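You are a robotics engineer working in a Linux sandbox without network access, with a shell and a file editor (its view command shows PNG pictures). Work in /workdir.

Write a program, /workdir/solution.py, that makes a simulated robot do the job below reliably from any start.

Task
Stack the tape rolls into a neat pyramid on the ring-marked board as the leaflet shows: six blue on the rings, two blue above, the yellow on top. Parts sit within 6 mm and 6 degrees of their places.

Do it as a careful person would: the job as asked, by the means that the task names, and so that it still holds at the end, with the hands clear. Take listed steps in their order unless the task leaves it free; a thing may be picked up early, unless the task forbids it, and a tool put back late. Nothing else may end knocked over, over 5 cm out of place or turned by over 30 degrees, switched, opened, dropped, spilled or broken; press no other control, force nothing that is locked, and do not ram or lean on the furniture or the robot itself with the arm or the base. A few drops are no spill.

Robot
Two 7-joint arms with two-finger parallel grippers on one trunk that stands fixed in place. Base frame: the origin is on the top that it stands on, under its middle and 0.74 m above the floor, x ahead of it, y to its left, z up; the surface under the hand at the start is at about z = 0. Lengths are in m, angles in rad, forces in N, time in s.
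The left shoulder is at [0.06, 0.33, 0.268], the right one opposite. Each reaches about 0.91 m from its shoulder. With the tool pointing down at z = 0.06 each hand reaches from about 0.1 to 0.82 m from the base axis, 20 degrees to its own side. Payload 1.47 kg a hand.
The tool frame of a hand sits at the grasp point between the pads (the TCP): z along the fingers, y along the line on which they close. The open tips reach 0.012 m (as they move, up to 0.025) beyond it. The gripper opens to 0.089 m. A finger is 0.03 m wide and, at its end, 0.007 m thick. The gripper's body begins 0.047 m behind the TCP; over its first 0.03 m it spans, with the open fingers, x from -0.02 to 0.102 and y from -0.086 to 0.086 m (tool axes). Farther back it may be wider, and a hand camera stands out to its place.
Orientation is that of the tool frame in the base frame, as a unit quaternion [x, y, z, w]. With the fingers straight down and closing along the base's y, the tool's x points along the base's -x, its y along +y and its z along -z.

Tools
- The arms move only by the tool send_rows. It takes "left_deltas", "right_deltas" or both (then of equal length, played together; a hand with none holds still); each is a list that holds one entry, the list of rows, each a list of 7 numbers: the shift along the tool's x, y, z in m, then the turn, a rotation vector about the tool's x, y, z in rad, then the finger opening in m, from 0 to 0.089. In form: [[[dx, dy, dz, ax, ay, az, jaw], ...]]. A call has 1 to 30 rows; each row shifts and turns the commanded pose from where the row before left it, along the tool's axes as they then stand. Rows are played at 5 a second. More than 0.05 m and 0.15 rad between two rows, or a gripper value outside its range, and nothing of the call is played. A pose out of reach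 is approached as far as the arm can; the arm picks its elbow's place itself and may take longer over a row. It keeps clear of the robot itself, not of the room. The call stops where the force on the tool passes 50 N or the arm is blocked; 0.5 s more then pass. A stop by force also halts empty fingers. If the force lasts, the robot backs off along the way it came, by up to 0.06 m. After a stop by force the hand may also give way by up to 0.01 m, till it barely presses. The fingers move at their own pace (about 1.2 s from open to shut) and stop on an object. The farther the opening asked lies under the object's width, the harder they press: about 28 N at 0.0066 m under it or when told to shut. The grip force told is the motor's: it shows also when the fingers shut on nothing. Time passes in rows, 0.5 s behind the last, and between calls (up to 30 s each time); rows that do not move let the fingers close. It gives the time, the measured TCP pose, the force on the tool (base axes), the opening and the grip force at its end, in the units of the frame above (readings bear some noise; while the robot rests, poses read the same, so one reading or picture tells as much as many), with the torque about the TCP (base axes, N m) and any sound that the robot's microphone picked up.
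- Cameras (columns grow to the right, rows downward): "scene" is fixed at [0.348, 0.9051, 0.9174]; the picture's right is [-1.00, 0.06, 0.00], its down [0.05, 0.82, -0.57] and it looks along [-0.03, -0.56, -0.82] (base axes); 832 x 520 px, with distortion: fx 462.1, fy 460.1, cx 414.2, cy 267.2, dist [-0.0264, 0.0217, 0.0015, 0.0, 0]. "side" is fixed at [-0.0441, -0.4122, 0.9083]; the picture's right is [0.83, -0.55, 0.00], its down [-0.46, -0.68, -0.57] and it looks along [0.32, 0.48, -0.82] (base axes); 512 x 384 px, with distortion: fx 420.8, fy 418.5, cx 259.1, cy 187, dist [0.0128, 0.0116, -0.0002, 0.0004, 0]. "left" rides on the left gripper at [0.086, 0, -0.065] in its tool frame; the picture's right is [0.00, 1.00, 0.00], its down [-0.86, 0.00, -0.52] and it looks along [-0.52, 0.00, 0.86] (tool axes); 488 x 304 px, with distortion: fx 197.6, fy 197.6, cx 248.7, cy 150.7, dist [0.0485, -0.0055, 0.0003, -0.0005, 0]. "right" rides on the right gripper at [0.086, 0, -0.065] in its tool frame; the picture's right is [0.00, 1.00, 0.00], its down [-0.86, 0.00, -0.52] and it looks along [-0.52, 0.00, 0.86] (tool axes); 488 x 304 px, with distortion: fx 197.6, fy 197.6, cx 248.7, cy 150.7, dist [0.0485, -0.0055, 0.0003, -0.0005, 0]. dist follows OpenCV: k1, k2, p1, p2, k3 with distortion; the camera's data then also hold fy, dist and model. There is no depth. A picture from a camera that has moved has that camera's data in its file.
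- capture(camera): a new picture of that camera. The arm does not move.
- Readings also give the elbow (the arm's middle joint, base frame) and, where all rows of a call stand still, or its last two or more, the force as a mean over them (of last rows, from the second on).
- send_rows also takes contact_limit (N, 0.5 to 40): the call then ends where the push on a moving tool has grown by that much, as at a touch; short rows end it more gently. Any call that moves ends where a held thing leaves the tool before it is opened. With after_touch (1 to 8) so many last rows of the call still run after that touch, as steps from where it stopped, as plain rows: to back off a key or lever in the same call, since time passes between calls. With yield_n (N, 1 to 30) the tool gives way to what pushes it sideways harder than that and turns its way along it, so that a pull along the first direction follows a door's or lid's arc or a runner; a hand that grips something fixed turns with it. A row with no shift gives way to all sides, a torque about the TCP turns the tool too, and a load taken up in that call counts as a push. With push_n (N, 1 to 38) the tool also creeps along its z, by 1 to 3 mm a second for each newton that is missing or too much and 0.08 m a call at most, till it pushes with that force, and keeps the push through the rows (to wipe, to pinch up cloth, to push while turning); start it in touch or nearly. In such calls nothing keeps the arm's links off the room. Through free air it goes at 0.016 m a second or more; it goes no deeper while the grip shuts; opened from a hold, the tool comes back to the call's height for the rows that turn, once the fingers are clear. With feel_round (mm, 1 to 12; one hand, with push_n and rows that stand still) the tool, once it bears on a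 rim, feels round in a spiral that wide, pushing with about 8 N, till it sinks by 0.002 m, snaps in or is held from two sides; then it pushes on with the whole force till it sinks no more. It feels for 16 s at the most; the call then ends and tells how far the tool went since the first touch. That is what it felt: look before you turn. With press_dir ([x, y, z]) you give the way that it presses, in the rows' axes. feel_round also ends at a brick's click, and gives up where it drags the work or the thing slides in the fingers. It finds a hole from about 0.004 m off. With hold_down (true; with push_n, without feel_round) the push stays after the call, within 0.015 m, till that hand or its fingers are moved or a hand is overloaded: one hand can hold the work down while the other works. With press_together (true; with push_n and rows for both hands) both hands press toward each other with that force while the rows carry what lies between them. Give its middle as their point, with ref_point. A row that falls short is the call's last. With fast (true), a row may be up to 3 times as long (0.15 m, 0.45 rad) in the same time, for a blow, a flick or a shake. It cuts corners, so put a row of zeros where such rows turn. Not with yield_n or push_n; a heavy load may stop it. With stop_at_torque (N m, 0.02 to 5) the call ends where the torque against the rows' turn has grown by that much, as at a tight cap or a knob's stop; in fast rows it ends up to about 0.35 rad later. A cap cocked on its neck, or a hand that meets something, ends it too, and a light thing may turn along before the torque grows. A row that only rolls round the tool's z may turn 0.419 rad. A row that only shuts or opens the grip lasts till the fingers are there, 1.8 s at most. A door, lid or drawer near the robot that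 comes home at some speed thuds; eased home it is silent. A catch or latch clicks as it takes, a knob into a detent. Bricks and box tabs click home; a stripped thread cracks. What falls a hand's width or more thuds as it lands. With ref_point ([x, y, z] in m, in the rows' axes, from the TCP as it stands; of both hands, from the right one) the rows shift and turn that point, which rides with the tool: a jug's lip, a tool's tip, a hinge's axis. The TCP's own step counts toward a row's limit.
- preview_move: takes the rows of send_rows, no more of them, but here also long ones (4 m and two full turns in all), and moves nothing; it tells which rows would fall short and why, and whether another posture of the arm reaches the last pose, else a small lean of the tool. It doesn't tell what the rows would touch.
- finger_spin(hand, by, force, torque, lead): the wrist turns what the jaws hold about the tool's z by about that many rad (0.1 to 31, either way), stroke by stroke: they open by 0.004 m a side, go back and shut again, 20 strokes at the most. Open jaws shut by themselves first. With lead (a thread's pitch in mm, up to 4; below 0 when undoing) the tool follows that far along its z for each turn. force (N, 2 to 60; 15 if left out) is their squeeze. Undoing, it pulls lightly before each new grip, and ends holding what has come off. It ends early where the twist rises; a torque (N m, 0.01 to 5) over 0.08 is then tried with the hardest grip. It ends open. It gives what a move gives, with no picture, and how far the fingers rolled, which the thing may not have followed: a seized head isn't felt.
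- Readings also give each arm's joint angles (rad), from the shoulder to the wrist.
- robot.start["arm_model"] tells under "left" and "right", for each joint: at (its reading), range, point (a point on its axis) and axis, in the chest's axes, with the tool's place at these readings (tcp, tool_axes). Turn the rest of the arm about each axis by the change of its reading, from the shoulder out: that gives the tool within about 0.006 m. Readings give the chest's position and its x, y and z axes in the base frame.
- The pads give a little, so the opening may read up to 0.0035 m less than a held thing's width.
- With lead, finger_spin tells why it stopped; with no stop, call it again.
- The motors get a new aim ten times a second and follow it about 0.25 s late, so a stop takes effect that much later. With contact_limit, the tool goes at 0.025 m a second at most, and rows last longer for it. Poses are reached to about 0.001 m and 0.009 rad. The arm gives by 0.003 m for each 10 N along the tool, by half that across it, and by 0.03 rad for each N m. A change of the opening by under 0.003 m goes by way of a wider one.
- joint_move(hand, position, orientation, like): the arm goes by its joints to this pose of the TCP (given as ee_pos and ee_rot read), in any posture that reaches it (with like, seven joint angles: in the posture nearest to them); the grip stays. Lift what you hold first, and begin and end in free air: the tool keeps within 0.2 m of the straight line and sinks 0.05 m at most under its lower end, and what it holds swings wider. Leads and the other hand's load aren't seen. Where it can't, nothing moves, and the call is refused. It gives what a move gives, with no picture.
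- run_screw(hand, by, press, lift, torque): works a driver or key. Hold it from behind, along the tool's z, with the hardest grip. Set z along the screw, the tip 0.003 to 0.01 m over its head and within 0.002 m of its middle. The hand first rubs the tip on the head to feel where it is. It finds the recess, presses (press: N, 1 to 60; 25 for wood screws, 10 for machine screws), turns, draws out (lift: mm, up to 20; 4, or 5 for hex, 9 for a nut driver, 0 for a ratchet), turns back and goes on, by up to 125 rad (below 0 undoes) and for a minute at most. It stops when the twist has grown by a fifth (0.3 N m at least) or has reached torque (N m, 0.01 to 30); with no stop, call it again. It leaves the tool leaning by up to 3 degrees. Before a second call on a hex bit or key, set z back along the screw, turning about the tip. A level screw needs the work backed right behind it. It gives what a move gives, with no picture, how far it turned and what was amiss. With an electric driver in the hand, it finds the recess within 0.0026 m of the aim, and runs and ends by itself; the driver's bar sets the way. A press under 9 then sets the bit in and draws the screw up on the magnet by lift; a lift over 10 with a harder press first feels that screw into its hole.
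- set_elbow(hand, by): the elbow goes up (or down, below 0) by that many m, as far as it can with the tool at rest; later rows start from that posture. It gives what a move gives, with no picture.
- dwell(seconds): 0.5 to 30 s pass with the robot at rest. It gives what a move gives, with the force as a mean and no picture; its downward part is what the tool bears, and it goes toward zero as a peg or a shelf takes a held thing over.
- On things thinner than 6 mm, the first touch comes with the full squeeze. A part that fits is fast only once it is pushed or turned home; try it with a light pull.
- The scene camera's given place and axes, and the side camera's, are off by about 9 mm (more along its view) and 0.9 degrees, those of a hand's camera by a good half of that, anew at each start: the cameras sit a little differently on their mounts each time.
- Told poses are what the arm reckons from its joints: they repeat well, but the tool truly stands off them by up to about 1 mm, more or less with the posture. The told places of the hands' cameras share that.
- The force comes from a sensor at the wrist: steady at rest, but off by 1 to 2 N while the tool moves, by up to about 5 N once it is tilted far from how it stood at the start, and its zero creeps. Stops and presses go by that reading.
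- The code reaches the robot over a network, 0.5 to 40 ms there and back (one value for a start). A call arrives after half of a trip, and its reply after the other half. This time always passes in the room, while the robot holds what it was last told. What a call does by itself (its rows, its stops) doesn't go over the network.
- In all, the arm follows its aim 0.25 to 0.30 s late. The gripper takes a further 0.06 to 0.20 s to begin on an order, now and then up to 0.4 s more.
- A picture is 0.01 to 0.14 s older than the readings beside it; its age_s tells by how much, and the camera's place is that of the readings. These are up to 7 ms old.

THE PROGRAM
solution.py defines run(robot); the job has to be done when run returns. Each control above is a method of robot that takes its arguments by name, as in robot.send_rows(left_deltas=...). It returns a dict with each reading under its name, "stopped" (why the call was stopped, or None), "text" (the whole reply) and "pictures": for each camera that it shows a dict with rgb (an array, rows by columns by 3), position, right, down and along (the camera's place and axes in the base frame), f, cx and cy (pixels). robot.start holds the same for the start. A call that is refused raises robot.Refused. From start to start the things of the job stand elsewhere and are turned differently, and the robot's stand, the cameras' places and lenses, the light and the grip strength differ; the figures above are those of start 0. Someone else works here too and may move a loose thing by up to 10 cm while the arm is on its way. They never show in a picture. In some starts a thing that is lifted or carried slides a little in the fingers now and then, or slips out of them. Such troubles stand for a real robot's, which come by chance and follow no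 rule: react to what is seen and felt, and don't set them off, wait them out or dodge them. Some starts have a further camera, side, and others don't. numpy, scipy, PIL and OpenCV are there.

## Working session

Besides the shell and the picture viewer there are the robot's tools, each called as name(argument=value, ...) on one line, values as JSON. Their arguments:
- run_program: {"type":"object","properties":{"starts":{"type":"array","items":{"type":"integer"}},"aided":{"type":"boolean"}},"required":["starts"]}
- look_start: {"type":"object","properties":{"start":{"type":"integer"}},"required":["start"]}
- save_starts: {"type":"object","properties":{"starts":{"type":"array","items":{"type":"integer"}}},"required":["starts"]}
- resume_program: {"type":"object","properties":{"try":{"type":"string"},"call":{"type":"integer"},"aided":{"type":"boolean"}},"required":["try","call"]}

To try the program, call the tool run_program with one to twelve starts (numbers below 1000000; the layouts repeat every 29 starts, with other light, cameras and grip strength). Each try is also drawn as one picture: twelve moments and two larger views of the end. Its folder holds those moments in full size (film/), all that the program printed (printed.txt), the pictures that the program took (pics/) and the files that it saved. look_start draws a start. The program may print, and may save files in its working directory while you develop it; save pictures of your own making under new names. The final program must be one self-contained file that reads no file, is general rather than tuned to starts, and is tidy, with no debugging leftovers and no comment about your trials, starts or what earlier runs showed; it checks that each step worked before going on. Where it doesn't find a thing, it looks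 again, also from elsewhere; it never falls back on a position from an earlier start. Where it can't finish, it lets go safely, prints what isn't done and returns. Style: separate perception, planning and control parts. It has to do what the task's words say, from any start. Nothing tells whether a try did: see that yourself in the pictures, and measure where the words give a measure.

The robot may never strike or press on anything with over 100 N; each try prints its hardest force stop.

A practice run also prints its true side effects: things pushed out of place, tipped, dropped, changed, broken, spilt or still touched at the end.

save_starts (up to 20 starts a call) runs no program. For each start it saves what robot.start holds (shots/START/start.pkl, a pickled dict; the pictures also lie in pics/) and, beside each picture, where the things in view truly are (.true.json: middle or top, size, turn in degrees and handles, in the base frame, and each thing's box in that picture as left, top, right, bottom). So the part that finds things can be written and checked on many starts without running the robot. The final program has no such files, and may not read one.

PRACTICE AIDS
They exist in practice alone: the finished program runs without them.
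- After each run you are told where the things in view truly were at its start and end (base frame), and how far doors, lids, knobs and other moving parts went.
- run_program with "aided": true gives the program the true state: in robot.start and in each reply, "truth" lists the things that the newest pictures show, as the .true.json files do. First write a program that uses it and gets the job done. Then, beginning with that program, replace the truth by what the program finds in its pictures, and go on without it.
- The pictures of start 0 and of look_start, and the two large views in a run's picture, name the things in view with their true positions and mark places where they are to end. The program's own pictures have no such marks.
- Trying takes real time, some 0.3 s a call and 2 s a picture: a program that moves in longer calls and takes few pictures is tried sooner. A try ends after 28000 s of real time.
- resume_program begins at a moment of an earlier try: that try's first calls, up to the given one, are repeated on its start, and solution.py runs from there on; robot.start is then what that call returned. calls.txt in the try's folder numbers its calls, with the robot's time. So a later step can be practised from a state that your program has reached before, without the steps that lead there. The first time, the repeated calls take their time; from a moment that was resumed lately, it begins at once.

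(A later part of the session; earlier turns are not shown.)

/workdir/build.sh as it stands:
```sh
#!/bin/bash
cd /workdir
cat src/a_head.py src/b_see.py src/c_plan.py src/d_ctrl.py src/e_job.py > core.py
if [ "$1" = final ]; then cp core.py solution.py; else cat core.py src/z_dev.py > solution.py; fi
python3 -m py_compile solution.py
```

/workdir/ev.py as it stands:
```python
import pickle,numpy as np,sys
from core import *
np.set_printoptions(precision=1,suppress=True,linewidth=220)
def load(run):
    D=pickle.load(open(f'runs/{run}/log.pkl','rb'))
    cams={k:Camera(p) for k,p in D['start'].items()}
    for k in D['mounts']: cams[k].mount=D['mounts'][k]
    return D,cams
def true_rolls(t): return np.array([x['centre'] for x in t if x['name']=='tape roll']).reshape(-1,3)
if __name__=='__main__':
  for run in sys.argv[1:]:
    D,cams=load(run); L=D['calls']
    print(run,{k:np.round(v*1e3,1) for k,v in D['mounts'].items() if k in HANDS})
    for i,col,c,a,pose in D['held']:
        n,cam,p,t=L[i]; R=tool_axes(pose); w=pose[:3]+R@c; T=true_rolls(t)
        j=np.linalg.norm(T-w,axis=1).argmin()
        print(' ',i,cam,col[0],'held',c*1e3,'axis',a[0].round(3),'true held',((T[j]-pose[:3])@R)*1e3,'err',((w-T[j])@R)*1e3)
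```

```bash
cd /workdir && cat src/c_plan.py
```

```text
# ======================================================================================
# Planning
# ======================================================================================
# A pose is an array (x, y, z, yaw, lean about x, lean about y). Its yaw is counted on from the
# direction shoulder -> hand, so that it also tells how far the wrist is wound.

FINGERS_DOWN = np.diag([-1.0, 1.0, -1.0])
WINDING_RANGE = (0.5, 2 * np.pi - 0.5)
WRIST_BEHIND_TCP = 0.247
WRIST_OFFSET = 0.076
WRIST_REACH = (0.135, 0.642)

OPEN_JAW = 0.04
RELEASE_JAW = 0.03
GRIP_RISE = 0.009               # from a roll's middle up to the TCP
HOVER = 0.085
PLACE_HOVER = 0.07
TOPPLE_RUN_UP = 0.065           # from the TCP to the middle of a roll that is to be pushed over
TOPPLE_STROKE = 0.08

GOOD_FIT = 0.003                # a roll farther off its place is set down again
FAIR_FIT = 0.005                # ... unless it bears others or has been set down often

# The hand as balls (x, y, z, radius) in the tool frame: fingers, body, wrist and camera.
HAND_BALLS = np.array(
    [(x, side * (OPEN_JAW / 2 + y), z, 0.005) for x in (-0.011, 0.011) for side in (-1, 1)
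     for y, z in ((0.002, 0.02), (0.008, 0.0), (0.018, -0.022))]
    + [(0, side * y, z, radius) for side in (-1, 1)
       for y, z, radius in ((0.048, -0.058, 0.02), (0.025, -0.085, 0.036), (0.02, -0.125, 0.04))]
    + [(0, 0, -z, 0.055) for z in (0.17, 0.23, 0.29)]
    + [(0.092, 0, -0.075, 0.028), (0.06, 0, -0.1, 0.018), (-0.055, 0, -0.12, 0.032)])


@dataclass(frozen=True)
class Slot:
    """A place in the pyramid, in the board's frame, and the leaflet's step that fills it."""
    step: int
    colour: str
    along: float
    across: float
    layer: int

    def centre(self, board):
        return board.to_base([self.along, self.across, BOARD_LEVELS[self.layer] - ROLL_HEIGHT / 2])

    def __str__(self):
        name = ("back row", "front row", "second layer", "top")[self.step]
        return f"{self.colour} roll, {name}, at {self.along:+.3f} m along the board"


SLOTS = ([Slot(int(across < 0), "blue", along, across, 0) for along, across in RINGS]
         + [Slot(2, "blue", along, 0.0, 1) for along in (-PITCH / 2, PITCH / 2)]
         + [Slot(3, "yellow", 0.0, 0.0, 2)])


def tool_axes(poses):
    return turn(at_height(poses[..., 4:], 0)) @ turn(poses[..., 3:4] * UP) @ FINGERS_DOWN


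def outward(hand, position):
    return heading(position[..., :2] - SHOULDERS[hand])


def winding(hand, poses):
    return poses[..., 3] - outward(hand, poses)


def make_pose(hand, position, axes, near_winding=np.pi):
    fingers = axes[..., 2]
    angle = np.arccos(np.clip(-fingers[..., 2:], -1, 1))
    lean = np.cross(fingers, UP) / np.sinc(angle / np.pi)
    near = outward(hand, position) + near_winding
    yaw = near + wrap(heading(-(turn(-lean) @ axes)[..., 0]) - near)
    return np.concatenate([position, yaw[..., None], lean[..., :2]], axis=-1)


def shifted(poses, shift):
    return poses + np.r_[shift, 0, 0, 0]


def reach_margin(hand, poses):
    """How far the poses are from the arm's limits, in metres; below 0 they are out of reach."""
    wrist = poses[..., :3] - WRIST_BEHIND_TCP * tool_axes(poses)[..., 2]
    stretch = np.hypot(level_distance(wrist, SHOULDERS[hand]) - WRIST_OFFSET,
                       wrist[..., 2] - SHOULDER_HEIGHT)
    wound = winding(hand, poses)
    return np.min([stretch - WRIST_REACH[0], WRIST_REACH[1] - stretch,
                   level_distance(poses, SHOULDERS[hand]) - 0.15,
                   0.1 * (wound - WINDING_RANGE[0]), 0.1 * (WINDING_RANGE[1] - wound)], axis=0)


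def ball_centres(poses, balls):
    return poses[:, None, :3] + balls[:, :3] @ tool_axes(poses).transpose(0, 2, 1)


def cylinder_distance(points, centre, axis, radius, half_length):
    along = (points - centre) @ axis
    across = np.linalg.norm(points - centre - along[..., None] * axis, axis=-1)
    return box_distance(across - radius, np.abs(along) - half_length)


def box_distance(*beyond):
    """Signed distance to a body from the distances beyond its mutually square faces."""
    return np.linalg.norm(np.maximum(beyond, 0), axis=0) + np.minimum(np.max(beyond, axis=0), 0)


class World:
    """What has been seen of the board, the leaflet and the rolls that no hand holds."""

    def __init__(self):
        self.board = None
        self.leaflet = None
        self.rolls = []
        self.tries = dict.fromkeys(SLOTS, 0)

    def set_board(self, board):
        """The far row is the back row; once it has been begun, the rows keep their names."""
        near = self.board.yaw if any(self.tries.values()) else -np.pi / 2
        self.board = replace(board, yaw=near + wrap(2 * (board.yaw - near)) / 2)

    def note(self, seen):
        """Take in the rolls of one picture."""
        matches = [self.nearest(roll.colour, roll.centre, 0.04) for roll in seen]
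        for roll, known in zip(seen, matches):
            if known is None:
                self.add(roll, unmoved=matches)
            elif (roll.error < 1.5 * known.error
                  or np.linalg.norm(roll.centre - known.centre) > 0.003 + 4 * roll.error):
                known.take_over(roll)

    def add(self, roll, unmoved=()):
        """Enter a roll at a new place; a roll that it must have come from is forgotten."""
        doubtful = [other for other in self.rolls if other not in unmoved]
        gone = [other for other in doubtful if level_distance(other.centre, roll.centre) < 0.07
                and abs(other.centre[2] - roll.centre[2]) < 0.03]
        if not gone and self.missing(roll.colour) <= 0:
            loose = [other for other in doubtful
                     if other.colour == roll.colour and self.slot_of(other) is None]
            gone = sorted(loose, key=lambda other: level_distance(other.centre, roll.centre))[:1]
        self.rolls = [other for other in self.rolls if other not in gone] + [roll]

    def besides(self, roll):
        return [other for other in self.rolls if other is not roll]

    def forget(self, roll):
        self.rolls = self.besides(roll)

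    def nearest(self, colour, point, within):
        near = [(np.linalg.norm(roll.centre - point), roll) for roll in self.rolls
                if roll.colour == colour]
        distance, roll = min(near, key=lambda entry: entry[0], default=(np.inf, None))
        return roll if distance < within else None

    def missing(self, colour):
        return ROLL_COUNT[colour] - sum(roll.colour == colour for roll in self.rolls)

    def complete(self):
        return all(self.missing(colour) <= 0 for colour in ROLL_COUNT)

    def borne_by(self, roll):
        """The rolls that rest or lean on this one."""
        return [other for other in self.rolls if other.centre[2] > roll.centre[2] + 0.02
                and level_distance(other.centre, roll.centre) < 0.09 and not other.on_edge]

    def filling(self, slot):
        """The roll that sits well in the slot, if any."""
        roll = self.nearest(slot.colour, slot.centre(self.board), FAIR_FIT)
        if roll is None or roll.tilt > np.radians(4):
            return None
        good = np.linalg.norm(roll.centre - slot.centre(self.board)) < GOOD_FIT
        return roll if good or self.borne_by(roll) or self.tries[slot] >= 3 else None

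    def slot_of(self, roll):
        if self.board is None:
            return None
        return next((slot for slot in SLOTS if self.filling(slot) is roll), None)

    def open_slots(self):
        return [slot for slot in SLOTS if self.board is None or self.filling(slot) is None]

    def in_the_way(self, slot):
        """The rolls that take up the slot's room or the room above it."""
        centre = slot.centre(self.board)
        blocking = []
        for roll in self.rolls:
            home = self.slot_of(roll)
            if home is not None and home.layer <= slot.layer:
                continue
            if level_distance(roll.centre, centre) < 0.0985 and roll.top > centre[2] - 0.02:
                blocking.append(roll)
        return blocking

    def free_depth(self):
        """The x up to which the room is known to be free of the wall: things stand that far."""
        depths = [0.62] + [roll.centre[0] + ROLL_RADIUS + 0.02 for roll in self.rolls]
        if self.leaflet is not None:
            depths.append(self.leaflet.to_base([LEAFLET_DEPTH, 0, 0])[0])
        return max(depths)

    def room_around(self, hand, points, rolls):
        """Distance from points to the nearest obstacle, less the margin kept to it."""
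        gaps = [cylinder_distance(points, roll.centre, roll.axis, ROLL_RADIUS, ROLL_HEIGHT / 2)
                - 0.002 for roll in rolls]
        gaps.append(self.free_depth() - points[..., 0])
        gaps.append(level_distance(points, np.zeros(2)) - 0.085)
        for name, shoulder in SHOULDERS.items():
            gaps.append(level_distance(points, shoulder) - 0.07)
            if name != hand:
                gaps.append(cylinder_distance(points, at_height(shoulder, 0.45), UP, 0.125, 0.28))
        if self.leaflet is not None:
            x, y, z = np.moveaxis(self.leaflet.to_local(points), -1, 0)
            face = z * np.sin(LEAFLET_LEAN) - x * np.cos(LEAFLET_LEAN)
            gaps.append(box_distance(np.maximum(face, z - LEAFLET_HEIGHT),
                                     np.abs(y) - LEAFLET_HALF_WIDTH) - 0.018)
        return np.min(gaps, axis=0)

    def clearance(self, hand, poses, rolls, held=None):
        """Room left at each pose around the hand and the roll that it holds (in the tool frame)."""
        balls = HAND_BALLS
        if held is not None:
            load = held.centre + 0.035 * spokes(held.axis, 12) - 0.012 * held.axis
            balls = np.vstack([balls, np.c_[load, np.full(len(load), 0.028)]])
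        return (self.room_around(hand, ball_centres(poses, balls), rolls) - balls[:, 3]).min(axis=1)


def pose_costs(world, hand, poses, back_off, rolls):
    """Cost of working at each pose and of backing off from it; infinite where that won't do."""
    way = [shifted(poses, share * back_off) for share in (0.0, 0.5, 1.0)]
    reach = np.min([reach_margin(hand, stage) for stage in way], axis=0)
    room = np.min([world.clearance(hand, stage, rolls) for stage in way], axis=0)
    cost = (2 * np.exp(-np.maximum(reach, 0) / 0.02) + 3 * np.exp(-np.maximum(room, 0) / 0.012)
            + 4 * np.maximum(level_distance(poses, SHOULDERS[hand]) - 0.52, 0))
    return np.where((reach >= 0) & (room >= 0), cost, np.inf)


def wall_grasps(world, hand, roll):
    """(poses, costs, sides) of the grips on a roll's wall; side tells which finger is outside."""
    places, sides, leans = (grid.ravel() for grid in np.meshgrid(range(36), (-1, 1), (0.0, 0.1, 0.2)))
    radial = spokes(roll.axis, 36)[places]
    cos, sin = np.cos(leans)[:, None], np.sin(leans)[:, None]
    fingers = -cos * roll.axis - sin * radial
    closing = sides[:, None] * (cos * radial - sin * roll.axis)
    poses = make_pose(hand, roll.centre + GRIP_RADIUS * radial + GRIP_RISE * roll.axis,
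                      np.stack([np.cross(closing, fingers), closing, fingers], axis=-1))
    costs = pose_costs(world, hand, poses, HOVER * roll.axis, world.besides(roll)) + 10 * leans
    lowest = (ball_centres(poses, HAND_BALLS)[..., 2] - HAND_BALLS[:, 3]).min(axis=1)
    return poses, np.where(lowest > roll.bottom + 0.003 + 0.02 * roll.tilt, costs, np.inf), sides


def topple_starts(world, hand, roll):
    """(poses, costs) from which the fingers can push over a roll that stands on its edge."""
    pushes = direction(heading(roll.axis) + np.pi * np.array([0, 0, 1, 1]))
    yaws = heading(roll.axis) + np.pi * np.array([0, 1, 0, 1])
    starts = make_pose(hand, roll.centre + 0.042 * UP - TOPPLE_RUN_UP * pushes,
                       turn(yaws[:, None] * UP) @ FINGERS_DOWN)
    ends = starts + np.c_[TOPPLE_STROKE * pushes, np.zeros((4, 3))]
    others = world.besides(roll)
    landing = at_height(roll.centre, roll.bottom) + ROLL_HEIGHT / 2 * UP + 0.075 * pushes
    room = world.room_around(hand, landing, others) - ROLL_RADIUS
    return starts, (np.exp(-room / 0.02)
                    + sum(pose_costs(world, hand, poses, HOVER * UP, others) for poses in (starts, ends)))


def ideal_hold(colour, side):
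    """A roll in the tool frame as a grip on its wall holds it."""
    return Roll(colour, np.array([0, -side * GRIP_RADIUS, GRIP_RISE]), -UP)


def setting_poses(hand, held, centre, yaws):
    """Upright poses that hold the roll with its middle at this point, one for each yaw."""
    axes = turn(np.asarray(yaws)[:, None] * UP) @ FINGERS_DOWN
    return make_pose(hand, centre - axes @ held.centre, axes)


def set_downs(world, hand, held, centre, rolls):
    """(poses, costs) of the ways to set the held roll down at this point among these rolls."""
    poses = setting_poses(hand, held, centre, np.radians(np.arange(0, 360, 7.5)))
    return poses, pose_costs(world, hand, poses, PLACE_HOVER * UP, rolls)


def ranked(hand, poses, costs, start):
    """The poses that will do, the best first; winding the wrist far from start costs a little."""
    costs = costs + 0.1 * np.abs(winding(hand, poses) - winding(hand, start))
    return [poses[index] for index in np.argsort(costs) if np.isfinite(costs[index])]


def free_spot(world, hand, roll, hands):
    """A bare spot of table where these hands can work, as near to the roll as may be.

    The table is known to extend around the robot's shoulders and the things that stand on it.
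    """
    others = world.besides(roll)
    known = [world.board.y, *(shoulder[1] for shoulder in SHOULDERS.values()),
             *(other.centre[1] for other in world.rolls)]
    spots = at_height(list(itertools.product(np.arange(0.16, 0.56, 0.02),
                                             np.arange(min(known) + 0.06, max(known), 0.02))),
                      ROLL_HEIGHT / 2)
    off_board = box_distance(*(np.abs(world.board.to_local(spots)[:, :2]) - BOARD_HALF).T)
    room = np.minimum(world.room_around(hand, spots, others), off_board) - ROLL_RADIUS
    stretch = np.array([level_distance(spots, SHOULDERS[name]) for name in hands])
    usable = (room > 0.012) & (stretch.min(axis=0) > 0.2) & (stretch.max(axis=0) < 0.68)
    cost = level_distance(spots, roll.centre) - 8 * np.minimum(room, 0.04)
    return spots[usable][cost[usable].argmin()] if usable.any() else None


@dataclass
class Move:
    """Carry a roll with a hand, held from one side, to a slot or else to a spot on the table."""
    roll: Roll
    hand: str
    side: int
    slot: Slot = None
    spot: np.ndarray = None


class MovePlanner:
    """Chooses the next roll to move, so that the rolls still to come also get a hand each."""

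    GRIPS = list(itertools.product(HANDS, (-1, 1)))
    HANDOVER = 30.0
    NEVER = 1000.0

    def __init__(self, world, active_hand, failures):
        self.world = world
        self.active_hand = active_hand
        self.failures = failures

    def pick_costs(self, roll):
        """For each of GRIPS, the cost of the best way to pick the roll up."""
        costs = []
        for hand in HANDS:
            _, options, sides = wall_grasps(self.world, hand, roll)
            costs += [options[sides == side].min() + 4 * self.failures(roll.centre, hand, side)
                      for side in (-1, 1)]
        return np.array(costs)

    def place_costs(self, colour, centre, rolls):
        return np.array([set_downs(self.world, hand, ideal_hold(colour, side), centre, rolls)[1].min()
                         + 4 * self.failures(centre, hand, side) for hand, side in self.GRIPS])

    def slot_costs(self, slot, filled):
        """Costs of filling the slot among the rolls that stand, and with these slots filled too."""
        board, blocking = self.world.board, self.world.in_the_way(slot)
        rolls = [roll for roll in self.world.rolls if roll not in blocking]
        rolls += [Roll(other.colour, other.centre(board)) for other in filled if other != slot]
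        return self.place_costs(slot.colour, slot.centre(board), rolls)

    def best_move(self, roll, costs, **goal):
        costs = costs + [0.25 * (hand != self.active_hand) for hand, _ in self.GRIPS]
        return Move(roll, *self.GRIPS[costs.argmin()], **goal) if np.isfinite(costs.min()) else None

    def set_aside(self, roll, hands=None):
        """Move the roll, or first the highest that rests on it, to a bare spot of the table."""
        while self.world.borne_by(roll):
            roll = max(self.world.borne_by(roll), key=lambda other: other.centre[2])
        picking = self.pick_costs(roll)
        hand = self.GRIPS[picking.argmin()][0]
        spot = free_spot(self.world, hand, roll, hands or [hand])
        if spot is None:
            return None
        placing = self.place_costs(roll.colour, spot, self.world.besides(roll))
        return self.best_move(roll, picking + placing, spot=spot)

    def fill(self, slot, roll, picking):
        if self.world.borne_by(roll):
            return self.set_aside(roll)
        return (self.best_move(roll, picking + self.slot_costs(slot, ()), slot=slot)
                or self.set_aside(roll, HANDS))

    def next_move(self):
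        """The next move in the leaflet's order, or None if no known roll will serve."""
        world = self.world
        leaning = [roll for roll in world.rolls if roll.tilt > 0 and not roll.on_edge]
        move = next(filter(None, map(self.set_aside, leaning)), None)
        if move is not None:
            return move
        slots = world.open_slots()
        due = [slot for slot in slots if slot.step == slots[0].step]
        for slot in due:
            blocking = world.in_the_way(slot)
            if len(blocking) == 1 and blocking[0].colour == slot.colour:
                return self.fill(slot, blocking[0], self.pick_costs(blocking[0]))
            if blocking:
                return self.set_aside(max(blocking, key=lambda roll: level_distance(
                    roll.centre, slot.centre(world.board))))
        slots = [slot for slot in slots if slot.colour == due[0].colour]
        rolls = [roll for roll in world.rolls
                 if roll.colour == due[0].colour and world.slot_of(roll) is None and not roll.on_edge]
        if not rolls:
            return None
        picking = [self.pick_costs(roll) for roll in rolls]
        placing = [self.slot_costs(slot, [other for other in slots if other.layer <= slot.layer])
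                   for slot in slots]
        table = np.empty((len(slots), len(rolls)))
        for (i, slot), (j, roll) in itertools.product(enumerate(slots), enumerate(rolls)):
            way = level_distance(roll.centre, slot.centre(world.board))
            handover = min(picking[j].min() + self.HANDOVER, self.NEVER)
            table[i, j] = min((picking[j] + placing[i]).min(), handover) + 3 * way ** 2
            if len(rolls) < len(slots) and slot not in due:
                table[i, j] += self.NEVER
        pairs = [pair for pair in zip(*linear_sum_assignment(table)) if slots[pair[0]] in due]
        pairs.sort(key=lambda pair: -min((picking[pair[1]] + placing[pair[0]]).min(), self.NEVER))
        moves = (self.fill(slots[i], rolls[j], picking[j]) for i, j in pairs)
        return next(filter(None, moves), None)


def viewpoints(world, hand, target, wound, height, sideways=0.0, held=None):
    """Clear poses with the wrist wound that far from which the camera sees the target, best first."""
    ticks = np.arange(-0.24, 0.25, 0.02)
    shifts = np.array(list(itertools.product(ticks, ticks, (0.0, 0.05, 0.1))))
    positions = at_height(target, height) + shifts
    yaws = outward(hand, positions) + wound
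    wanted = at_height(target, height) - (0.45 * (height - target[2]) - 0.05) * direction(yaws)
    cost = np.linalg.norm(positions - wanted - sideways * direction(yaws + np.pi / 2), axis=1)
    poses = np.c_[positions, yaws, np.zeros((len(yaws), 2))][np.argsort(cost)]
    poses = poses[(reach_margin(hand, poses) > 0.015) & (level_distance(poses, SHOULDERS[hand]) > 0.25)]
    return list(poses[world.clearance(hand, poses, world.rolls, held) > 0.02][:4])


def polar_pose(hand, angle, radius, height, wound):
    """A pose on a circle around the shoulder; the angle counts toward the arm's own side."""
    angle *= np.sign(SHOULDERS[hand][1])
    position = at_height(SHOULDERS[hand], height) + radius * direction(angle)
    return np.r_[position, angle + wound, 0.0, 0.0]


def effort(poses):
    """Length of each step of a path, with turning counted as the way it could go meanwhile."""
    steps = np.diff(poses, axis=0)
    return np.maximum(np.linalg.norm(steps[:, :3], axis=1), 0.25 * np.linalg.norm(steps[:, 3:], axis=1))


def gap(pose, other):
    return effort(np.array([pose, other]))[0]


def resampled(poses, shares):
    """The poses at these shares of a path's length."""
    along = np.r_[0, np.cumsum(effort(poses) + 1e-9)]
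    return np.column_stack([np.interp(shares * along[-1], along, column) for column in poses.T])


class PathPlanner:
    """Finds a clear path between two poses.

    Its corners are polar poses around the shoulder: radius, angle, height, winding and lean.
    """
    SCALE = np.array([1.0, 0.45, 1.0, 0.12, 0.25, 0.25])

    def __init__(self, world, hand, start, goal, held=None):
        self.world, self.hand, self.held = world, hand, held
        ends = np.array([start, goal])
        self.start, self.goal = np.c_[level_distance(ends, SHOULDERS[hand]), outward(hand, ends),
                                      ends[:, 2], winding(hand, ends), ends[:, 4:]]
        self.least_room = min(0.012, world.clearance(hand, ends, world.rolls, held).min() - 0.003)
        self.least_reach = min(0.005, reach_margin(hand, ends).min() - 0.002)

    def poses(self, polar):
        radius, angle, height, wound, *lean = polar.T
        position = at_height(SHOULDERS[self.hand], 0) + radius[:, None] * direction(angle)
        return np.column_stack([position[:, :2], height, angle + wound, *lean])

    def path(self, corners):
        return self.poses(np.vstack([np.linspace(a, b, 12) for a, b in zip(corners, corners[1:])]))

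    def free(self, poses):
        return ((reach_margin(self.hand, poses) >= self.least_reach)
                & (self.world.clearance(self.hand, poses, self.world.rolls, self.held)
                   >= self.least_room))

    def clear(self, corners):
        path = self.path(corners)
        return self.free(resampled(path, np.linspace(0, 1, int(effort(path).sum() / 0.012) + 3))).all()

    def arches(self):
        """Corners of the paths that rise, swing around the shoulder and sink, the shortest first."""
        ends, arches = (self.start, self.goal), []
        highest = max(self.start[2], self.goal[2])
        for rise, via in itertools.product((None, 0, 0.025, 0.05, 0.1, 0.16),
                                           (None, 0.23, 0.28, 0.34, 0.41, 0.5, 0.6)):
            tops = [end if rise is None else np.r_[end[:2], highest + rise, end[3:]] for end in ends]
            middle = [] if via is None else [np.r_[via, top[1:4], 0, 0] for top in tops]
            arches.append([self.start, tops[0], *middle, tops[1], self.goal])
        return sorted(arches, key=lambda corners: effort(self.path(corners)).sum())

    def extend(self, tree, target):
        """Grow the tree's nearest branch toward the target; the branch, and whether it got there."""
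        branch = min(tree, key=lambda branch: np.linalg.norm((branch[-1] - target) * self.SCALE))
        count = int(effort(self.path([branch[-1], target])).sum() / 0.012) + 2
        line = np.linspace(branch[-1], target, count + 1)[1:]
        free = self.free(self.poses(line))
        steps = count if free.all() else free.argmin()
        if steps:
            branch = branch + [line[steps - 1]]
            tree.append(branch)
        return branch, free.all()

    def detour(self):
        """Corners of a path on which trees grown from both ends meet; None if they don't."""
        low, high = np.sort([self.start, self.goal], axis=0)
        low = np.r_[0.2, low[1] - 0.3, low[2], low[3] - 1, low[4:]]
        high = np.r_[0.7, high[1] + 0.3, high[2] + 0.18, high[3] + 1, high[4:]]
        trees = [[[self.start]], [[self.goal]]]
        for count, target in enumerate(np.random.default_rng(0).uniform(low, high, (300, 6))):
            first, _ = self.extend(trees[count % 2], target)
            second, met = self.extend(trees[1 - count % 2], first[-1])
            if met:
                corners = first + second[-2::-1]
                return self.shortened(corners[::-1] if count % 2 else corners)
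        return None

    def shortened(self, corners):
        far = next((far for far in range(len(corners) - 1, 1, -1)
                    if self.clear([corners[0], corners[far]])), 1)
        return corners if len(corners) < 3 else corners[:1] + self.shortened(corners[far:])

    def plan(self, thorough):
        """The path's poses; None if no clear one is found."""
        corners = next(filter(self.clear, self.arches()), None)
        if corners is None and thorough:
            corners = self.detour()
        return None if corners is None else self.path(corners)
```

```bash
cd /workdir && cat src/e_job.py
```

```text
# ======================================================================================
# The job
# ======================================================================================

MOST_MOVES = 45
SWEEP_RADIUS = 0.42
SWEEP_HEIGHT = 0.30
PARK_ANGLE = 1.15
REST_ANGLE = 0.4
REST_RADIUS = 0.33
FAINT_BOARD, CLEAR_BOARD = 55, 150          # points found on the rings
FAINT_LEAFLET, CLEAR_LEAFLET = 0.55, 0.63   # likeness to its pattern
# Views of the board for calibrating a camera: winding of the wrist, and shift sideways.
CALIBRATION_VIEWS = [(0.9, 0.06), (2.4, -0.06), (3.9, 0.06), (5.3, -0.06)]


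class GiveUp(Exception):
    """The job can't be finished."""


class Job:
    def __init__(self, robot):
        self.robot = robot
        self.arms = {hand: Arm(robot, hand) for hand in HANDS}
        self.cameras = {name: Camera(picture) for name, picture in robot.start["pictures"].items()}
        self.world = World()
        self.active = None
        self.failed = []
        self.checked = False
        self.lost_at = None     # where a roll went missing

    # ---- getting about ---------------------------------------------------------------

    def use(self, hand):
        """The arm of this hand, with the other one out of its way."""
        if self.active != hand:
            self.park(next(other for other in HANDS if other != hand))
            self.active = hand
        return self.arms[hand]

    def park(self, hand, angle=PARK_ANGLE, radius=SWEEP_RADIUS):
        """Take the hand high up to its own side, with the arm in its plain posture."""
        arm = self.arms[hand]
        wound = np.clip(winding(hand, arm.aim), 1.2, 2 * np.pi - 1.2)
        goals = [polar_pose(hand, angle, radius + change, SWEEP_HEIGHT, wound)
                 for change in (0.0, -0.05, 0.05)]
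        if np.linalg.norm(arm.aim[:3] - goals[0][:3]) > 0.03 and self.head_for(arm, goals) is None:
            raise Mishap(f"the {hand} arm has no clear way back")
        arm.raise_elbow()

    def head_for(self, arm, goals, back_off=np.zeros(3)):
        """Go to the first goal that the arm can work at, but stop that far short; returns it."""
        for thorough, goal in itertools.product((False, True), goals[:6]):
            path = PathPlanner(self.world, arm.hand, arm.aim, shifted(goal, back_off),
                               arm.held).plan(thorough)
            if path is not None and arm.can_follow(np.vstack([path, goal])):
                arm.follow(path)
                return goal
        return None

    def travel(self, arm, goals, back_off=np.zeros(3)):
        """Like head_for; where the arm's posture hinders it, it starts afresh from over the table."""
        goal = self.head_for(arm, goals, back_off)
        if goals and (goal is None or arm.wound_up()):
            self.park(arm.hand, REST_ANGLE, REST_RADIUS)
            goal = self.head_for(arm, goals, back_off)
        if goal is None:
            raise Mishap(f"the {arm.hand} arm has no clear way")
        return goal

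    def try_travel(self, arm, goals):
        """Like travel, for a view that can be done without; True if the arm got there."""
        try:
            self.travel(arm, goals)
        except Dropped:
            raise
        except Mishap as mishap:
            print(f"Skipping a view: {mishap}.")
            return False
        return True

    # ---- looking ---------------------------------------------------------------------

    def capture(self, camera):
        picture = self.robot.capture(camera=camera)["pictures"][camera]
        return View(picture, self.cameras[camera])

    def look(self, arm):
        """Take a picture and note the rolls in it; returns the view and the rolls."""
        view = self.capture(arm.hand)
        seen = find_flat_rolls(view, self.world.board)
        if arm.held is not None:
            seen = [roll for roll in seen if np.linalg.norm(roll.centre - arm.pose[:3]) > 0.075]
        self.world.note(seen)
        return view, seen

    def spot_board(self, view, around, half, to_beat):
        """Take over the bare board if its rings show better than that; returns the best so far."""
        fit = find_board(view, around, half)
        if fit is None or fit.ring_support <= to_beat:
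            return to_beat
        self.world.set_board(fit.board)
        return fit.ring_support

    def spot_leaflet(self, view, around, half, to_beat):
        """Take over the leaflet if it shows better than that; returns the best likeness so far."""
        likeness, leaflet = find_leaflet(view, around, half)
        if likeness > to_beat:
            self.world.leaflet = leaflet
        return max(likeness, to_beat)

    def sweep(self, hand, angles, wound):
        """Yields the arm at stations on an arc over the table."""
        arm = self.use(hand)
        for angle in angles:
            if self.try_travel(arm, [polar_pose(hand, angle, radius, SWEEP_HEIGHT, wound)
                                     for radius in (SWEEP_RADIUS, 0.35, 0.28)]):
                yield arm

    def wider_views(self):
        """Yields new pictures of the whole table: the fixed cameras', then the hands' on arcs."""
        for camera in self.cameras:
            if camera not in HANDS:
                yield self.capture(camera)
        for hand, wound in itertools.product(HANDS, (np.pi / 2, 3 * np.pi / 2)):
            for arm in self.sweep(hand, np.arange(-0.9, 1.2, 0.5), wound):
                yield self.capture(arm.hand)

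    def find_furnishings(self):
        """Find the board and the leaflet roughly."""
        pictures = self.robot.start["pictures"]
        first = [View(pictures[name], self.cameras[name])
                 for name in sorted(pictures, key=lambda name: name not in HANDS)]
        support, likeness = FAINT_BOARD, FAINT_LEAFLET
        for view in itertools.chain(first, self.wider_views()):
            if support < CLEAR_BOARD:
                support = self.spot_board(view, (0.35, 0.0), 0.5, support)
            if likeness < CLEAR_LEAFLET:
                likeness = self.spot_leaflet(view, (0.55, 0.0), 0.45, likeness)
            if support >= CLEAR_BOARD and likeness >= CLEAR_LEAFLET:
                return
        if self.world.board is None:
            raise GiveUp("the board was not found")

    def refine_leaflet(self, views):
        """Measure the leaflet with a calibrated camera."""
        likeness = CLEAR_LEAFLET
        for view in views if self.world.leaflet is not None else []:
            likeness = self.spot_leaflet(view, self.world.leaflet.middle, 0.12, likeness)

    def board_views(self, arm, heights):
        """Yields pictures of the bare board from all round, at these heights in turn."""
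        plan = list(zip(CALIBRATION_VIEWS, itertools.cycle(heights)))
        if winding(arm.hand, arm.aim) > np.pi:
            plan.reverse()
        for (wound, sideways), height in plan:
            middle = self.world.board.to_base(UP * BOARD_TOP)
            if self.try_travel(arm, viewpoints(self.world, arm.hand, middle, wound, height, sideways)):
                yield self.capture(arm.hand)

    def fit_mount(self, hand, views, reaches, least_agreeing):
        """Take over the camera's mount and the board's place if three views agree on them."""
        if len(views) < 3:
            return False
        mount, board, agreeing = solve_mount(views, self.world.board, self.cameras[hand].mount, reaches)
        if sorted(agreeing)[-3] < least_agreeing:
            return False
        self.cameras[hand].mount = mount
        self.world.set_board(board)
        return True

    def calibrate(self, hand):
        """Find how the hand's camera sits on its mount: from above, then at working height."""
        arm, world = self.use(hand), self.world
        known = False
        for _ in range(3):
            high, support = [], FAINT_BOARD
            for view in self.board_views(arm, (0.24, 0.19)):
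                support = self.spot_board(view, world.board.middle, 0.15, support)
                high.append(view)
            if not self.fit_mount(hand, high, (0.02, 0.01, 0.005, 0.003), 70):
                continue
            known = True
            self.refine_leaflet(high + [View(self.robot.start["pictures"][hand], self.cameras[hand])])
            for view in high:
                world.note(find_flat_rolls(view, world.board))
            if self.fit_mount(hand, list(self.board_views(arm, (0.1, 0.075))), (0.005, 0.003), 25):
                return
        if not known:
            raise GiveUp(f"the {hand} camera could not be calibrated on the rings")

    def take_stock(self):
        self.find_furnishings()
        for hand in HANDS:
            self.calibrate(hand)
            side = np.sign(SHOULDERS[hand][1])
            first = side * outward(hand, self.world.board.middle) + 0.3
            angles = np.arange(PARK_ANGLE, first, -0.5)[::-1]
            for arm in self.sweep(hand, angles, np.pi - side * np.pi / 2):
                self.look(arm)
                if self.world.complete():
                    break
        self.search()

    def views_of(self, arm, point, sideways=0.0):
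        """Yields pictures of a point of the table from over the rolls, each from another side."""
        top = max([ROLL_HEIGHT] + [roll.top for roll in self.world.rolls
                                   if level_distance(roll.centre, point) < 0.16])
        wounds = sorted((1.2, 2.5, 3.8, 5.1), key=lambda wound: abs(wound - winding(arm.hand, arm.aim)))
        for wound in wounds:
            if self.try_travel(arm, viewpoints(self.world, arm.hand, at_height(point, top), wound,
                                               top + 0.14, sideways, arm.held)):
                yield self.look(arm)[0]

    def arm_near(self, point):
        """An arm that reaches well over the point; the active one if it does."""
        return self.use(min(HANDS, key=lambda hand: max(level_distance(point, SHOULDERS[hand]), 0.55)
                            + 0.01 * (hand != self.active)))

    def lose(self, roll):
        self.world.forget(roll)
        self.lost_at = roll.centre

    def search(self):
        """Look for missing rolls: from all sides where one was lost, then over the whole table."""
        point, self.lost_at = self.lost_at, None
        if self.world.complete():
            return
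        views = self.wider_views()
        if point is not None:
            arm = self.arm_near(point)
            views = itertools.chain(itertools.islice(self.views_of(arm, point), 1),
                                    self.views_of(arm, point, 0.14), views)
        for view in views:
            self.world.note(find_any_rolls(view, self.world.board))
            if self.world.complete():
                return

    def board_unmoved(self, view):
        fit = fit_board([view], self.world.board)
        if fit is None or fit.support < 25:
            return False
        rings = at_height(RINGS, 0)
        shift = level_distance(fit.board.to_base(rings), self.world.board.to_base(rings)).max()
        return shift < 0.003 + min(3 * fit.spread, 0.003)

    def confirm_board(self, arm):
        """Look at the board from above, and measure it anew if it has been moved."""
        views = []
        for view in self.views_of(arm, self.world.board.middle):
            if self.board_unmoved(view):
                return
            fit = find_board(view, self.world.board.middle, 0.15)
            if fit is None or fit.support < 40:
                continue
            views.append(view)
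            fit = fit_board(views[-2:], fit.board)
            if len(views) >= 2 and fit is not None:
                self.world.set_board(fit.board)
                self.checked = False
                print("The board has been moved.")
                return
        raise Mishap("the board is not where it was")

    def check_stack(self):
        """Measure the rolls on the board from above; one that shows in no view is forgotten."""
        arm = self.arm_near(self.world.board.middle)
        unseen = [roll for roll in self.world.rolls if self.world.slot_of(roll)]
        board_seen = False
        for view in self.views_of(arm, self.world.board.middle):
            board_seen = board_seen or self.board_unmoved(view)
            for roll in list(unseen):
                fit = fit_rim(view, roll, LEVEL)
                if fit and fit.support > 0.4:
                    self.world.note([fit.roll])
                    unseen.remove(roll)
            if board_seen and all(self.world.borne_by(roll) for roll in unseen):
                self.checked = True
                return
        for roll in [roll for roll in unseen if not self.world.borne_by(roll)]:
            self.lose(roll)
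        if not board_seen:
            self.confirm_board(arm)

    # ---- handling --------------------------------------------------------------------

    def failures(self, point, hand, side):
        return sum(np.linalg.norm(point - where) < 0.03 and grip == (hand, side)
                   for where, grip in self.failed)

    def measure(self, arm, roll):
        """Measure a roll under the hand anew."""
        seen = find_roll_again(self.look(arm)[0], roll, self.world.board)
        if seen is None:
            self.lose(roll)
            raise Mishap(f"the {roll.colour} roll isn't where it should be")
        roll.take_over(seen)

    def approach(self, arm, roll, side):
        """Bring the hand over the roll and measure it from there; returns the pose to grip it at."""
        def grasps():
            poses, costs, sides = wall_grasps(self.world, arm.hand, roll)
            return ranked(arm.hand, poses, np.where(sides == side, costs, np.inf), arm.aim)

        for _ in range(3):
            planned = self.travel(arm, grasps(), HOVER * roll.axis)
            self.measure(arm, roll)
            grasp = min(grasps(), key=lambda pose: gap(pose, planned), default=None)
            if grasp is not None and gap(grasp, planned) < 0.035:
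                return grasp
        raise Mishap(f"the {roll.colour} roll needs another grip")

    def pick(self, move):
        arm, roll = self.use(move.hand), move.roll
        grasp = self.approach(arm, roll, move.side)
        arm.move(shifted(grasp, 0.7 * HOVER * roll.axis))
        touched = arm.feel_toward(grasp)
        if not touched:
            arm.set_jaw(0.0)
        if touched or not WALL_OPENING[0] < arm.opening < WALL_OPENING[1]:
            arm.set_jaw(OPEN_JAW)
            arm.move(shifted(grasp, HOVER * roll.axis))
            raise Mishap(f"the fingers missed the {roll.colour} roll's wall")
        self.world.forget(roll)
        arm.held = ideal_hold(roll.colour, move.side)
        arm.move(shifted(grasp, HOVER * UP))

    def measure_held(self, arm, view):
        roll = find_held_roll(view, arm.held, arm.pose[:3], tool_axes(arm.pose))
        if roll is None:
            print("The held roll's rim doesn't show; going by the grip and by touch.")
        else:
            arm.held = roll

    def place(self, move):
        arm, world = self.arms[move.hand], self.world
        for _ in range(3):
            centre = move.slot.centre(world.board) if move.slot else move.spot
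            poses, costs = set_downs(world, arm.hand, arm.held, centre, world.rolls)
            pose = self.travel(arm, ranked(arm.hand, poses, costs, arm.aim), PLACE_HOVER * UP)
            view, _ = self.look(arm)
            self.measure_held(arm, view)
            if move.slot is None or self.board_unmoved(view):
                break
            before = world.board
            self.confirm_board(arm)
            if world.board is before:
                pose = self.travel(arm, [pose], PLACE_HOVER * UP)
                break
        else:
            raise Mishap("the board keeps moving")
        if move.slot and world.in_the_way(move.slot):
            raise Mishap("another roll is in the way")
        self.set_down(arm, centre, pose[3], 0.002 if move.slot else 0.008)
        if move.slot:
            world.tries[move.slot] += 1

    def set_down(self, arm, centre, yaw, tolerance):
        """Lower the roll till it stands at the point, let go, and measure where it stays."""
        for _ in range(5):
            pose = setting_poses(arm.hand, arm.held, centre, [yaw])[0]
            arm.move(np.r_[pose[:2], max(arm.aim[2], pose[2] + 0.004), pose[3:]])
            arm.feel_toward(shifted(pose, -0.008 * UP))
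            self.measure_held(arm, self.capture(arm.hand))
            roll = arm.to_base(arm.held)
            standing = abs(roll.centre[2] - centre[2]) < 0.005
            if standing and level_distance(roll.centre, centre) < tolerance:
                break
            arm.move(shifted(arm.aim, 0.008 * UP))
        else:
            arm.feel_toward(shifted(arm.aim, -0.016 * UP))
            if not standing:
                arm.move(shifted(pose, PLACE_HOVER * UP))
                raise Mishap("the roll doesn't come down to its place")
        self.let_go(arm, Roll(roll.colour, at_height(roll.centre, centre[2]), error=np.inf))

    def let_go(self, arm, roll):
        arm.held = None
        arm.set_jaw(RELEASE_JAW)
        self.world.add(roll, unmoved=self.world.rolls)
        arm.move(shifted(arm.aim, HOVER * UP))
        arm.jaw = OPEN_JAW
        self.measure(arm, roll)

    def put_away(self, arm):
        """Set the held roll down on a bare spot of the table."""
        spot = free_spot(self.world, arm.hand, arm.to_base(arm.held), [arm.hand])
        if spot is None:
            raise GiveUp("there is no room to set the roll down")
        self.place(Move(arm.held, arm.hand, 0, spot=spot))

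    def after_drop(self, arm):
        self.lost_at = arm.to_base(arm.held).centre
        self.checked = False
        arm.held = None
        arm.jaw = OPEN_JAW
        arm.move(shifted(arm.aim, max(0.03, 0.16 - arm.aim[2]) * UP))
        self.robot.dwell(seconds=2.0)

    def topple(self, roll):
        """Push over a roll that stands on its edge, so that it lies flat."""
        options = {hand: topple_starts(self.world, hand, roll) for hand in HANDS}
        arm = self.use(min(HANDS, key=lambda hand: options[hand][1].min()))
        self.checked = False
        try:
            start = self.travel(arm, ranked(arm.hand, *options[arm.hand], arm.aim), HOVER * UP)
            if not arm.feel_toward(start):
                push = unit(at_height(roll.centre - start[:3], 0))
                arm.feel_toward(shifted(start, TOPPLE_STROKE * push))
            arm.move(shifted(arm.aim, HOVER * UP))
        finally:
            self.lose(roll)

    def carry_out(self, move):
        goal = move.slot.centre(self.world.board) if move.slot else move.spot
        where = move.roll.centre
        try:
            self.pick(move)
            where = goal
            self.place(move)
        except Dropped:
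            raise
        except Mishap:
            self.failed.append((where, (move.hand, move.side)))
            raise
        if move.slot:
            offset = level_distance(self.world.nearest(move.roll.colour, goal, np.inf).centre, goal)
            print(f"Set down: {move.slot}, {1000 * offset:.1f} mm off.")

    # ---- the whole -------------------------------------------------------------------

    def step(self):
        """Do the next thing that is due; True once the pyramid stands and has been checked."""
        world = self.world
        for arm in self.arms.values():
            if arm.held is not None and arm.opening < WALL_OPENING[0]:
                self.after_drop(arm)
            elif arm.held is not None:
                self.put_away(arm)
        if self.lost_at is not None:
            self.search()
        for roll in world.rolls:
            if roll.on_edge:
                self.topple(roll)
                return False
        slots = world.open_slots()
        if not self.checked and len(slots) < len(SLOTS):
            self.check_stack()
            return False
        if not slots:
            return True
        move = MovePlanner(world, self.active, self.failures).next_move()
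        if move is None:
            self.search()
            move = MovePlanner(world, self.active, self.failures).next_move()
        if move is None:
            raise GiveUp(f"no {slots[0].colour} roll was found within reach")
        self.checked = True
        self.carry_out(move)
        if move.slot and all(slot.layer != move.slot.layer for slot in world.open_slots()):
            self.checked = False
        return False

    def build(self):
        self.take_stock()
        for _ in range(MOST_MOVES):
            try:
                if self.step():
                    return
            except Mishap as mishap:
                print(f"Trying again: {mishap}.")
        raise GiveUp("too many tries")

    def withdraw(self):
        """Let go of anything still held, and take both hands away from the work."""
        for hand in sorted(HANDS, key=lambda hand: hand != self.active):
            arm = self.arms[hand]
            try:
                if arm.held is not None:
                    arm.feel_toward(np.r_[arm.aim[:2], 0.025, arm.aim[3:]])
                    arm.held = None
                    arm.set_jaw(RELEASE_JAW)
                    arm.move(shifted(arm.aim, HOVER * UP))
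                self.park(hand)
            except (Mishap, self.robot.Refused) as trouble:
                print(f"The {hand} arm stays where it is: {trouble}.")


def run(robot):
    job = Job(robot)
    try:
        job.build()
        print("The pyramid stands.")
    except (GiveUp, Mishap, robot.Refused) as trouble:
        print(f"Stopping: {trouble}.")
        for slot in job.world.open_slots():
            print(f"Not done: {slot}.")
    job.withdraw()
```

```bash
cd /workdir && ./build.sh && cat ev11.py && cat ev9.py && cat tr.sh
```

```text
from ev import *
import os
np.set_printoptions(precision=2)
rows=[]
for run in sys.argv[1:]:
    run=os.path.basename(run); D,cams=load(run); L=D['calls']
    for k,(c,cam,p,t) in enumerate(L):
        v=View(p,cams[cam]); T=true_rolls(t)
        if not len(T): continue
        for colour in ROLL_COUNT:
            for o in core_outlines(v,colour):
                G=rolls_behind(v,colour,o)
                if not G or np.linalg.norm(G[0].rim-v.position)>0.42: continue
                if np.linalg.norm(T+[0,0,.025]-G[0].rim,axis=1).min()>0.04: continue
                f=fit_rim(v,G[0],ANY_WAY,plane_axes(G[0].axis))
                if not f or f.support<0.7: continue
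                G.sort(key=lambda r:r.tilt)
                ang=np.degrees(np.arccos(unit(v.position-G[0].rim)[2]))
                rows.append((colour=='yellow',ang,np.degrees(G[0].tilt),np.degrees(G[1].tilt),tape_cover(v,G[0]),tape_cover(v,G[1]),G[0].centre[2],np.linalg.norm(G[0].rim-v.position)))
R=np.array(rows,float)
for y in (0,1):
  for a in range(0,60,8):
    B=R[(R[:,0]==y)&(R[:,1]>=a)&(R[:,1]<a+8)]
    if len(B): print('yellow' if y else 'blue',a,len(B),'wrong',(B[:,5]>B[:,4]).sum(),'tilt of best',np.percentile(B[:,2],[50,90]),'tints',np.median(B[:,4]).round(2),np.median(B[:,5]).round(2))
print(R[(R[:,5]>R[:,4])&(R[:,1]>22)][:12])
# true placement errors from the truth in aided runs
from ev import *
import os,re
np.set_printoptions(precision=1)
allerr=[];B=[]
for run in sys.argv[1:]:
    run=os.path.basename(run); D,cams=load(run); L=D['calls']
    tb=[x for c in L for x in (c[3] or []) if 'board' in x['name']][-1]
    bel=Placement(**D['board']); true=Placement(*tb['centre'][:2],bel.yaw+wrap(2*(np.radians(tb['yaw'])-bel.yaw))/2)
    true.yaw=bel.yaw   # truth gives whole degrees only
    errs={}
    for n,cam,p,t in L:
        for c in true_rolls(t or []):
            for s in SLOTS:
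                d=c-s.centre(true)
                if np.linalg.norm(d)<0.012 and abs(d[2])<0.002: errs[s]=d[:2]*1e3
    bs=re.findall(r'world Placement\(x=np.float64\((.*?)\), y=np.float64\((.*?)\), yaw=np.float64\((.*?)\)',open(f'runs/{run}/trace.txt').read())
    if len(errs)==9:
        E=np.array(list(errs.values())); allerr.append(E)
        b=[(np.array(x[:2],float)-[true.x,true.y])*1e3 for x in bs[1:3]]; B.append(b)
        if np.linalg.norm(E,axis=1).max()>3: print(run,'max',np.linalg.norm(E,axis=1).max().round(1),'mean',E.mean(0),'board L',b[0],'R',b[1],'dyaw',round((float(bs[1][2])-float(bs[2][2]))*1e3,1))
A=np.array(allerr); B=np.array(B); N=np.linalg.norm(A,axis=2)
print(len(A),'runs; rms',np.sqrt((N**2).mean()).round(2),'max per run pct',np.percentile(N.max(1),[50,90,100]))
print('board err rms L,R,avg',[np.sqrt((x**2).sum(1).mean()).round(2) for x in (B[:,0],B[:,1],B.mean(1))], 'mean',B.mean(0).ravel())
M=A.mean(1); print('run mean err rms',np.sqrt((M**2).sum(1).mean()).round(2),'with avg board',np.sqrt(((M-B[:,1]+B.mean(1))**2).sum(1).mean()).round(2),'with left board',np.sqrt(((M-B[:,1]+B[:,0])**2).sum(1).mean()).round(2))
#!/bin/bash
# tr.sh run from to
sed 's/np.float64//g; s/array//g; s/stopped in row/STOP/; s/the force on the tool changed by as much as was asked.*/touch/' runs/$1/trace.txt | awk -v a=$2 -v b=$3 '{n=substr($1,2)+0} n>=a && n<=b' | grep -v '>> measure_held' | sed -E 's/\[(-?[0-9.]+, ){6}-?[0-9.]+\]//' | cut -c1-${4:-170}
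```

run_program(starts=[2001,50004,60005], aided=true)

```text
start 2001: the program ran to its end; ended at 402 s after 235 calls; force stops 0; side effects: none; picture: runs/016_start2001/film.png
truly, at the start (base frame, m): ring-marked board middle [0.31, 0.207, 0.009], turned -93.0 degrees; tape roll middle [0.25, 0.484, 0.025], turned -107.0 degrees; tape roll middle [0.186, -0.078, 0.025], turned -128.0 degrees; tape roll middle [0.248, 0.663, 0.025], turned -26.0 degrees; tape roll middle [0.239, -0.23, 0.025], turned 107.0 degrees; tape roll middle [0.432, 0.487, 0.025], turned 82.0 degrees; tape roll middle [0.374, -0.065, 0.025], turned 155.0 degrees; tape roll middle [0.482, 0.67, 0.025], turned 43.0 degrees; tape roll middle [0.571, -0.15, 0.025], turned 109.0 degrees; tape roll middle [0.406, -0.247, 0.025], turned -120.0 degrees; leaflet middle [0.634, 0.172, 0.133], turned -90.0 degrees
truly, at the end (base frame, m): ring-marked board middle [0.31, 0.207, 0.009], turned -93.0 degrees; tape roll middle [0.313, 0.258, 0.093], turned -162.0 degrees; tape roll middle [0.256, 0.108, 0.043], turned -141.0 degrees; tape roll middle [0.263, 0.311, 0.043], turned -166.0 degrees; tape roll middle [0.308, 0.155, 0.093], turned 148.0 degrees; tape roll middle [0.361, 0.204, 0.043], turned 32.0 degrees; tape roll middle [0.26, 0.209, 0.043], turned -169.0 degrees; tape roll middle [0.366, 0.306, 0.043], turned 2.0 degrees; tape roll middle [0.358, 0.103, 0.043], turned 143.0 degrees; tape roll middle [0.311, 0.207, 0.143], turned -83.0 degrees; clamp disc middle [0.37, -0.79, 0.007], turned -90.0 degrees; filter wheel middle [0.37, -0.925, 0.009], turned -65.0 degrees
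[233 395.3] The pyramid stands.

start 50004: the program ran to its end; ended at 375 s after 226 calls; force stops 0; side effects: none; picture: runs/016_start50004/film.png
truly, at the start (base frame, m): ring-marked board middle [0.355, 0.25, 0.009], turned -90.0 degrees; tape roll middle [0.103, 0.499, 0.025], turned -44.0 degrees; tape roll middle [0.236, -0.01, 0.025], turned 95.0 degrees; tape roll middle [0.168, 0.651, 0.025], turned 115.0 degrees; tape roll middle [0.1, -0.128, 0.025], turned 90.0 degrees; tape roll middle [0.441, 0.514, 0.025], turned 8.0 degrees; tape roll middle [0.378, -0.027, 0.025], turned 151.0 degrees; tape roll middle [0.456, 0.675, 0.025], turned 104.0 degrees; tape roll middle [0.562, -0.042, 0.025], turned -89.0 degrees; tape roll middle [0.278, -0.21, 0.025], turned 168.0 degrees; leaflet middle [0.647, 0.299, 0.133], turned -89.0 degrees
truly, at the end (base frame, m): ring-marked board middle [0.355, 0.25, 0.009], turned -90.0 degrees; tape roll middle [0.356, 0.301, 0.093], turned -124.0 degrees; tape roll middle [0.304, 0.249, 0.043], turned 109.0 degrees; tape roll middle [0.304, 0.351, 0.043], turned -18.0 degrees; tape roll middle [0.356, 0.198, 0.093], turned 107.0 degrees; tape roll middle [0.408, 0.25, 0.043], turned -29.0 degrees; tape roll middle [0.407, 0.147, 0.043], turned 173.0 degrees; tape roll middle [0.407, 0.352, 0.043], turned 72.0 degrees; tape roll middle [0.304, 0.147, 0.043], turned -56.0 degrees; tape roll middle [0.355, 0.25, 0.143], turned -133.0 degrees; clamp disc middle [0.37, -0.74, 0.007], turned -90.0 degrees; filter wheel middle [0.37, -0.875, 0.009], turned -65.0 degrees
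[222 365.5] The pyramid stands.

start 60005: the program ran to its end; ended at 393 s after 229 calls; force stops 0; side effects: none; picture: runs/016_start60005/film.png
truly, at the start (base frame, m): ring-marked board middle [0.355, 0.25, 0.009], turned -90.0 degrees; tape roll middle [0.193, 0.512, 0.025], turned -91.0 degrees; tape roll middle [0.166, -0.014, 0.025], turned 35.0 degrees; tape roll middle [0.253, 0.669, 0.025], turned -34.0 degrees; tape roll middle [0.262, -0.16, 0.025], turned 78.0 degrees; tape roll middle [0.465, 0.511, 0.025], turned 120.0 degrees; tape roll middle [0.394, -0.011, 0.025], turned 20.0 degrees; tape roll middle [0.516, 0.744, 0.025], turned -134.0 degrees; tape roll middle [0.68, -0.074, 0.025], turned 125.0 degrees; tape roll middle [0.411, -0.176, 0.025], turned -54.0 degrees; leaflet middle [0.655, 0.237, 0.133], turned -87.0 degrees
truly, at the end (base frame, m): ring-marked board middle [0.355, 0.25, 0.009], turned -90.0 degrees; tape roll middle [0.354, 0.301, 0.093], turned -157.0 degrees; tape roll middle [0.302, 0.148, 0.043], turned -22.0 degrees; tape roll middle [0.302, 0.351, 0.043], turned -157.0 degrees; tape roll middle [0.353, 0.198, 0.093], turned 117.0 degrees; tape roll middle [0.406, 0.25, 0.043], turned 47.0 degrees; tape roll middle [0.303, 0.248, 0.043], turned 155.0 degrees; tape roll middle [0.405, 0.353, 0.043], turned -173.0 degrees; tape roll middle [0.406, 0.148, 0.043], turned 138.0 degrees; tape roll middle [0.353, 0.249, 0.143], turned -19.0 degrees; clamp disc middle [0.37, -0.74, 0.007], turned -90.0 degrees; filter wheel middle [0.37, -0.875, 0.009], turned -65.0 degrees
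[225 382.0] The pyramid stands.
```

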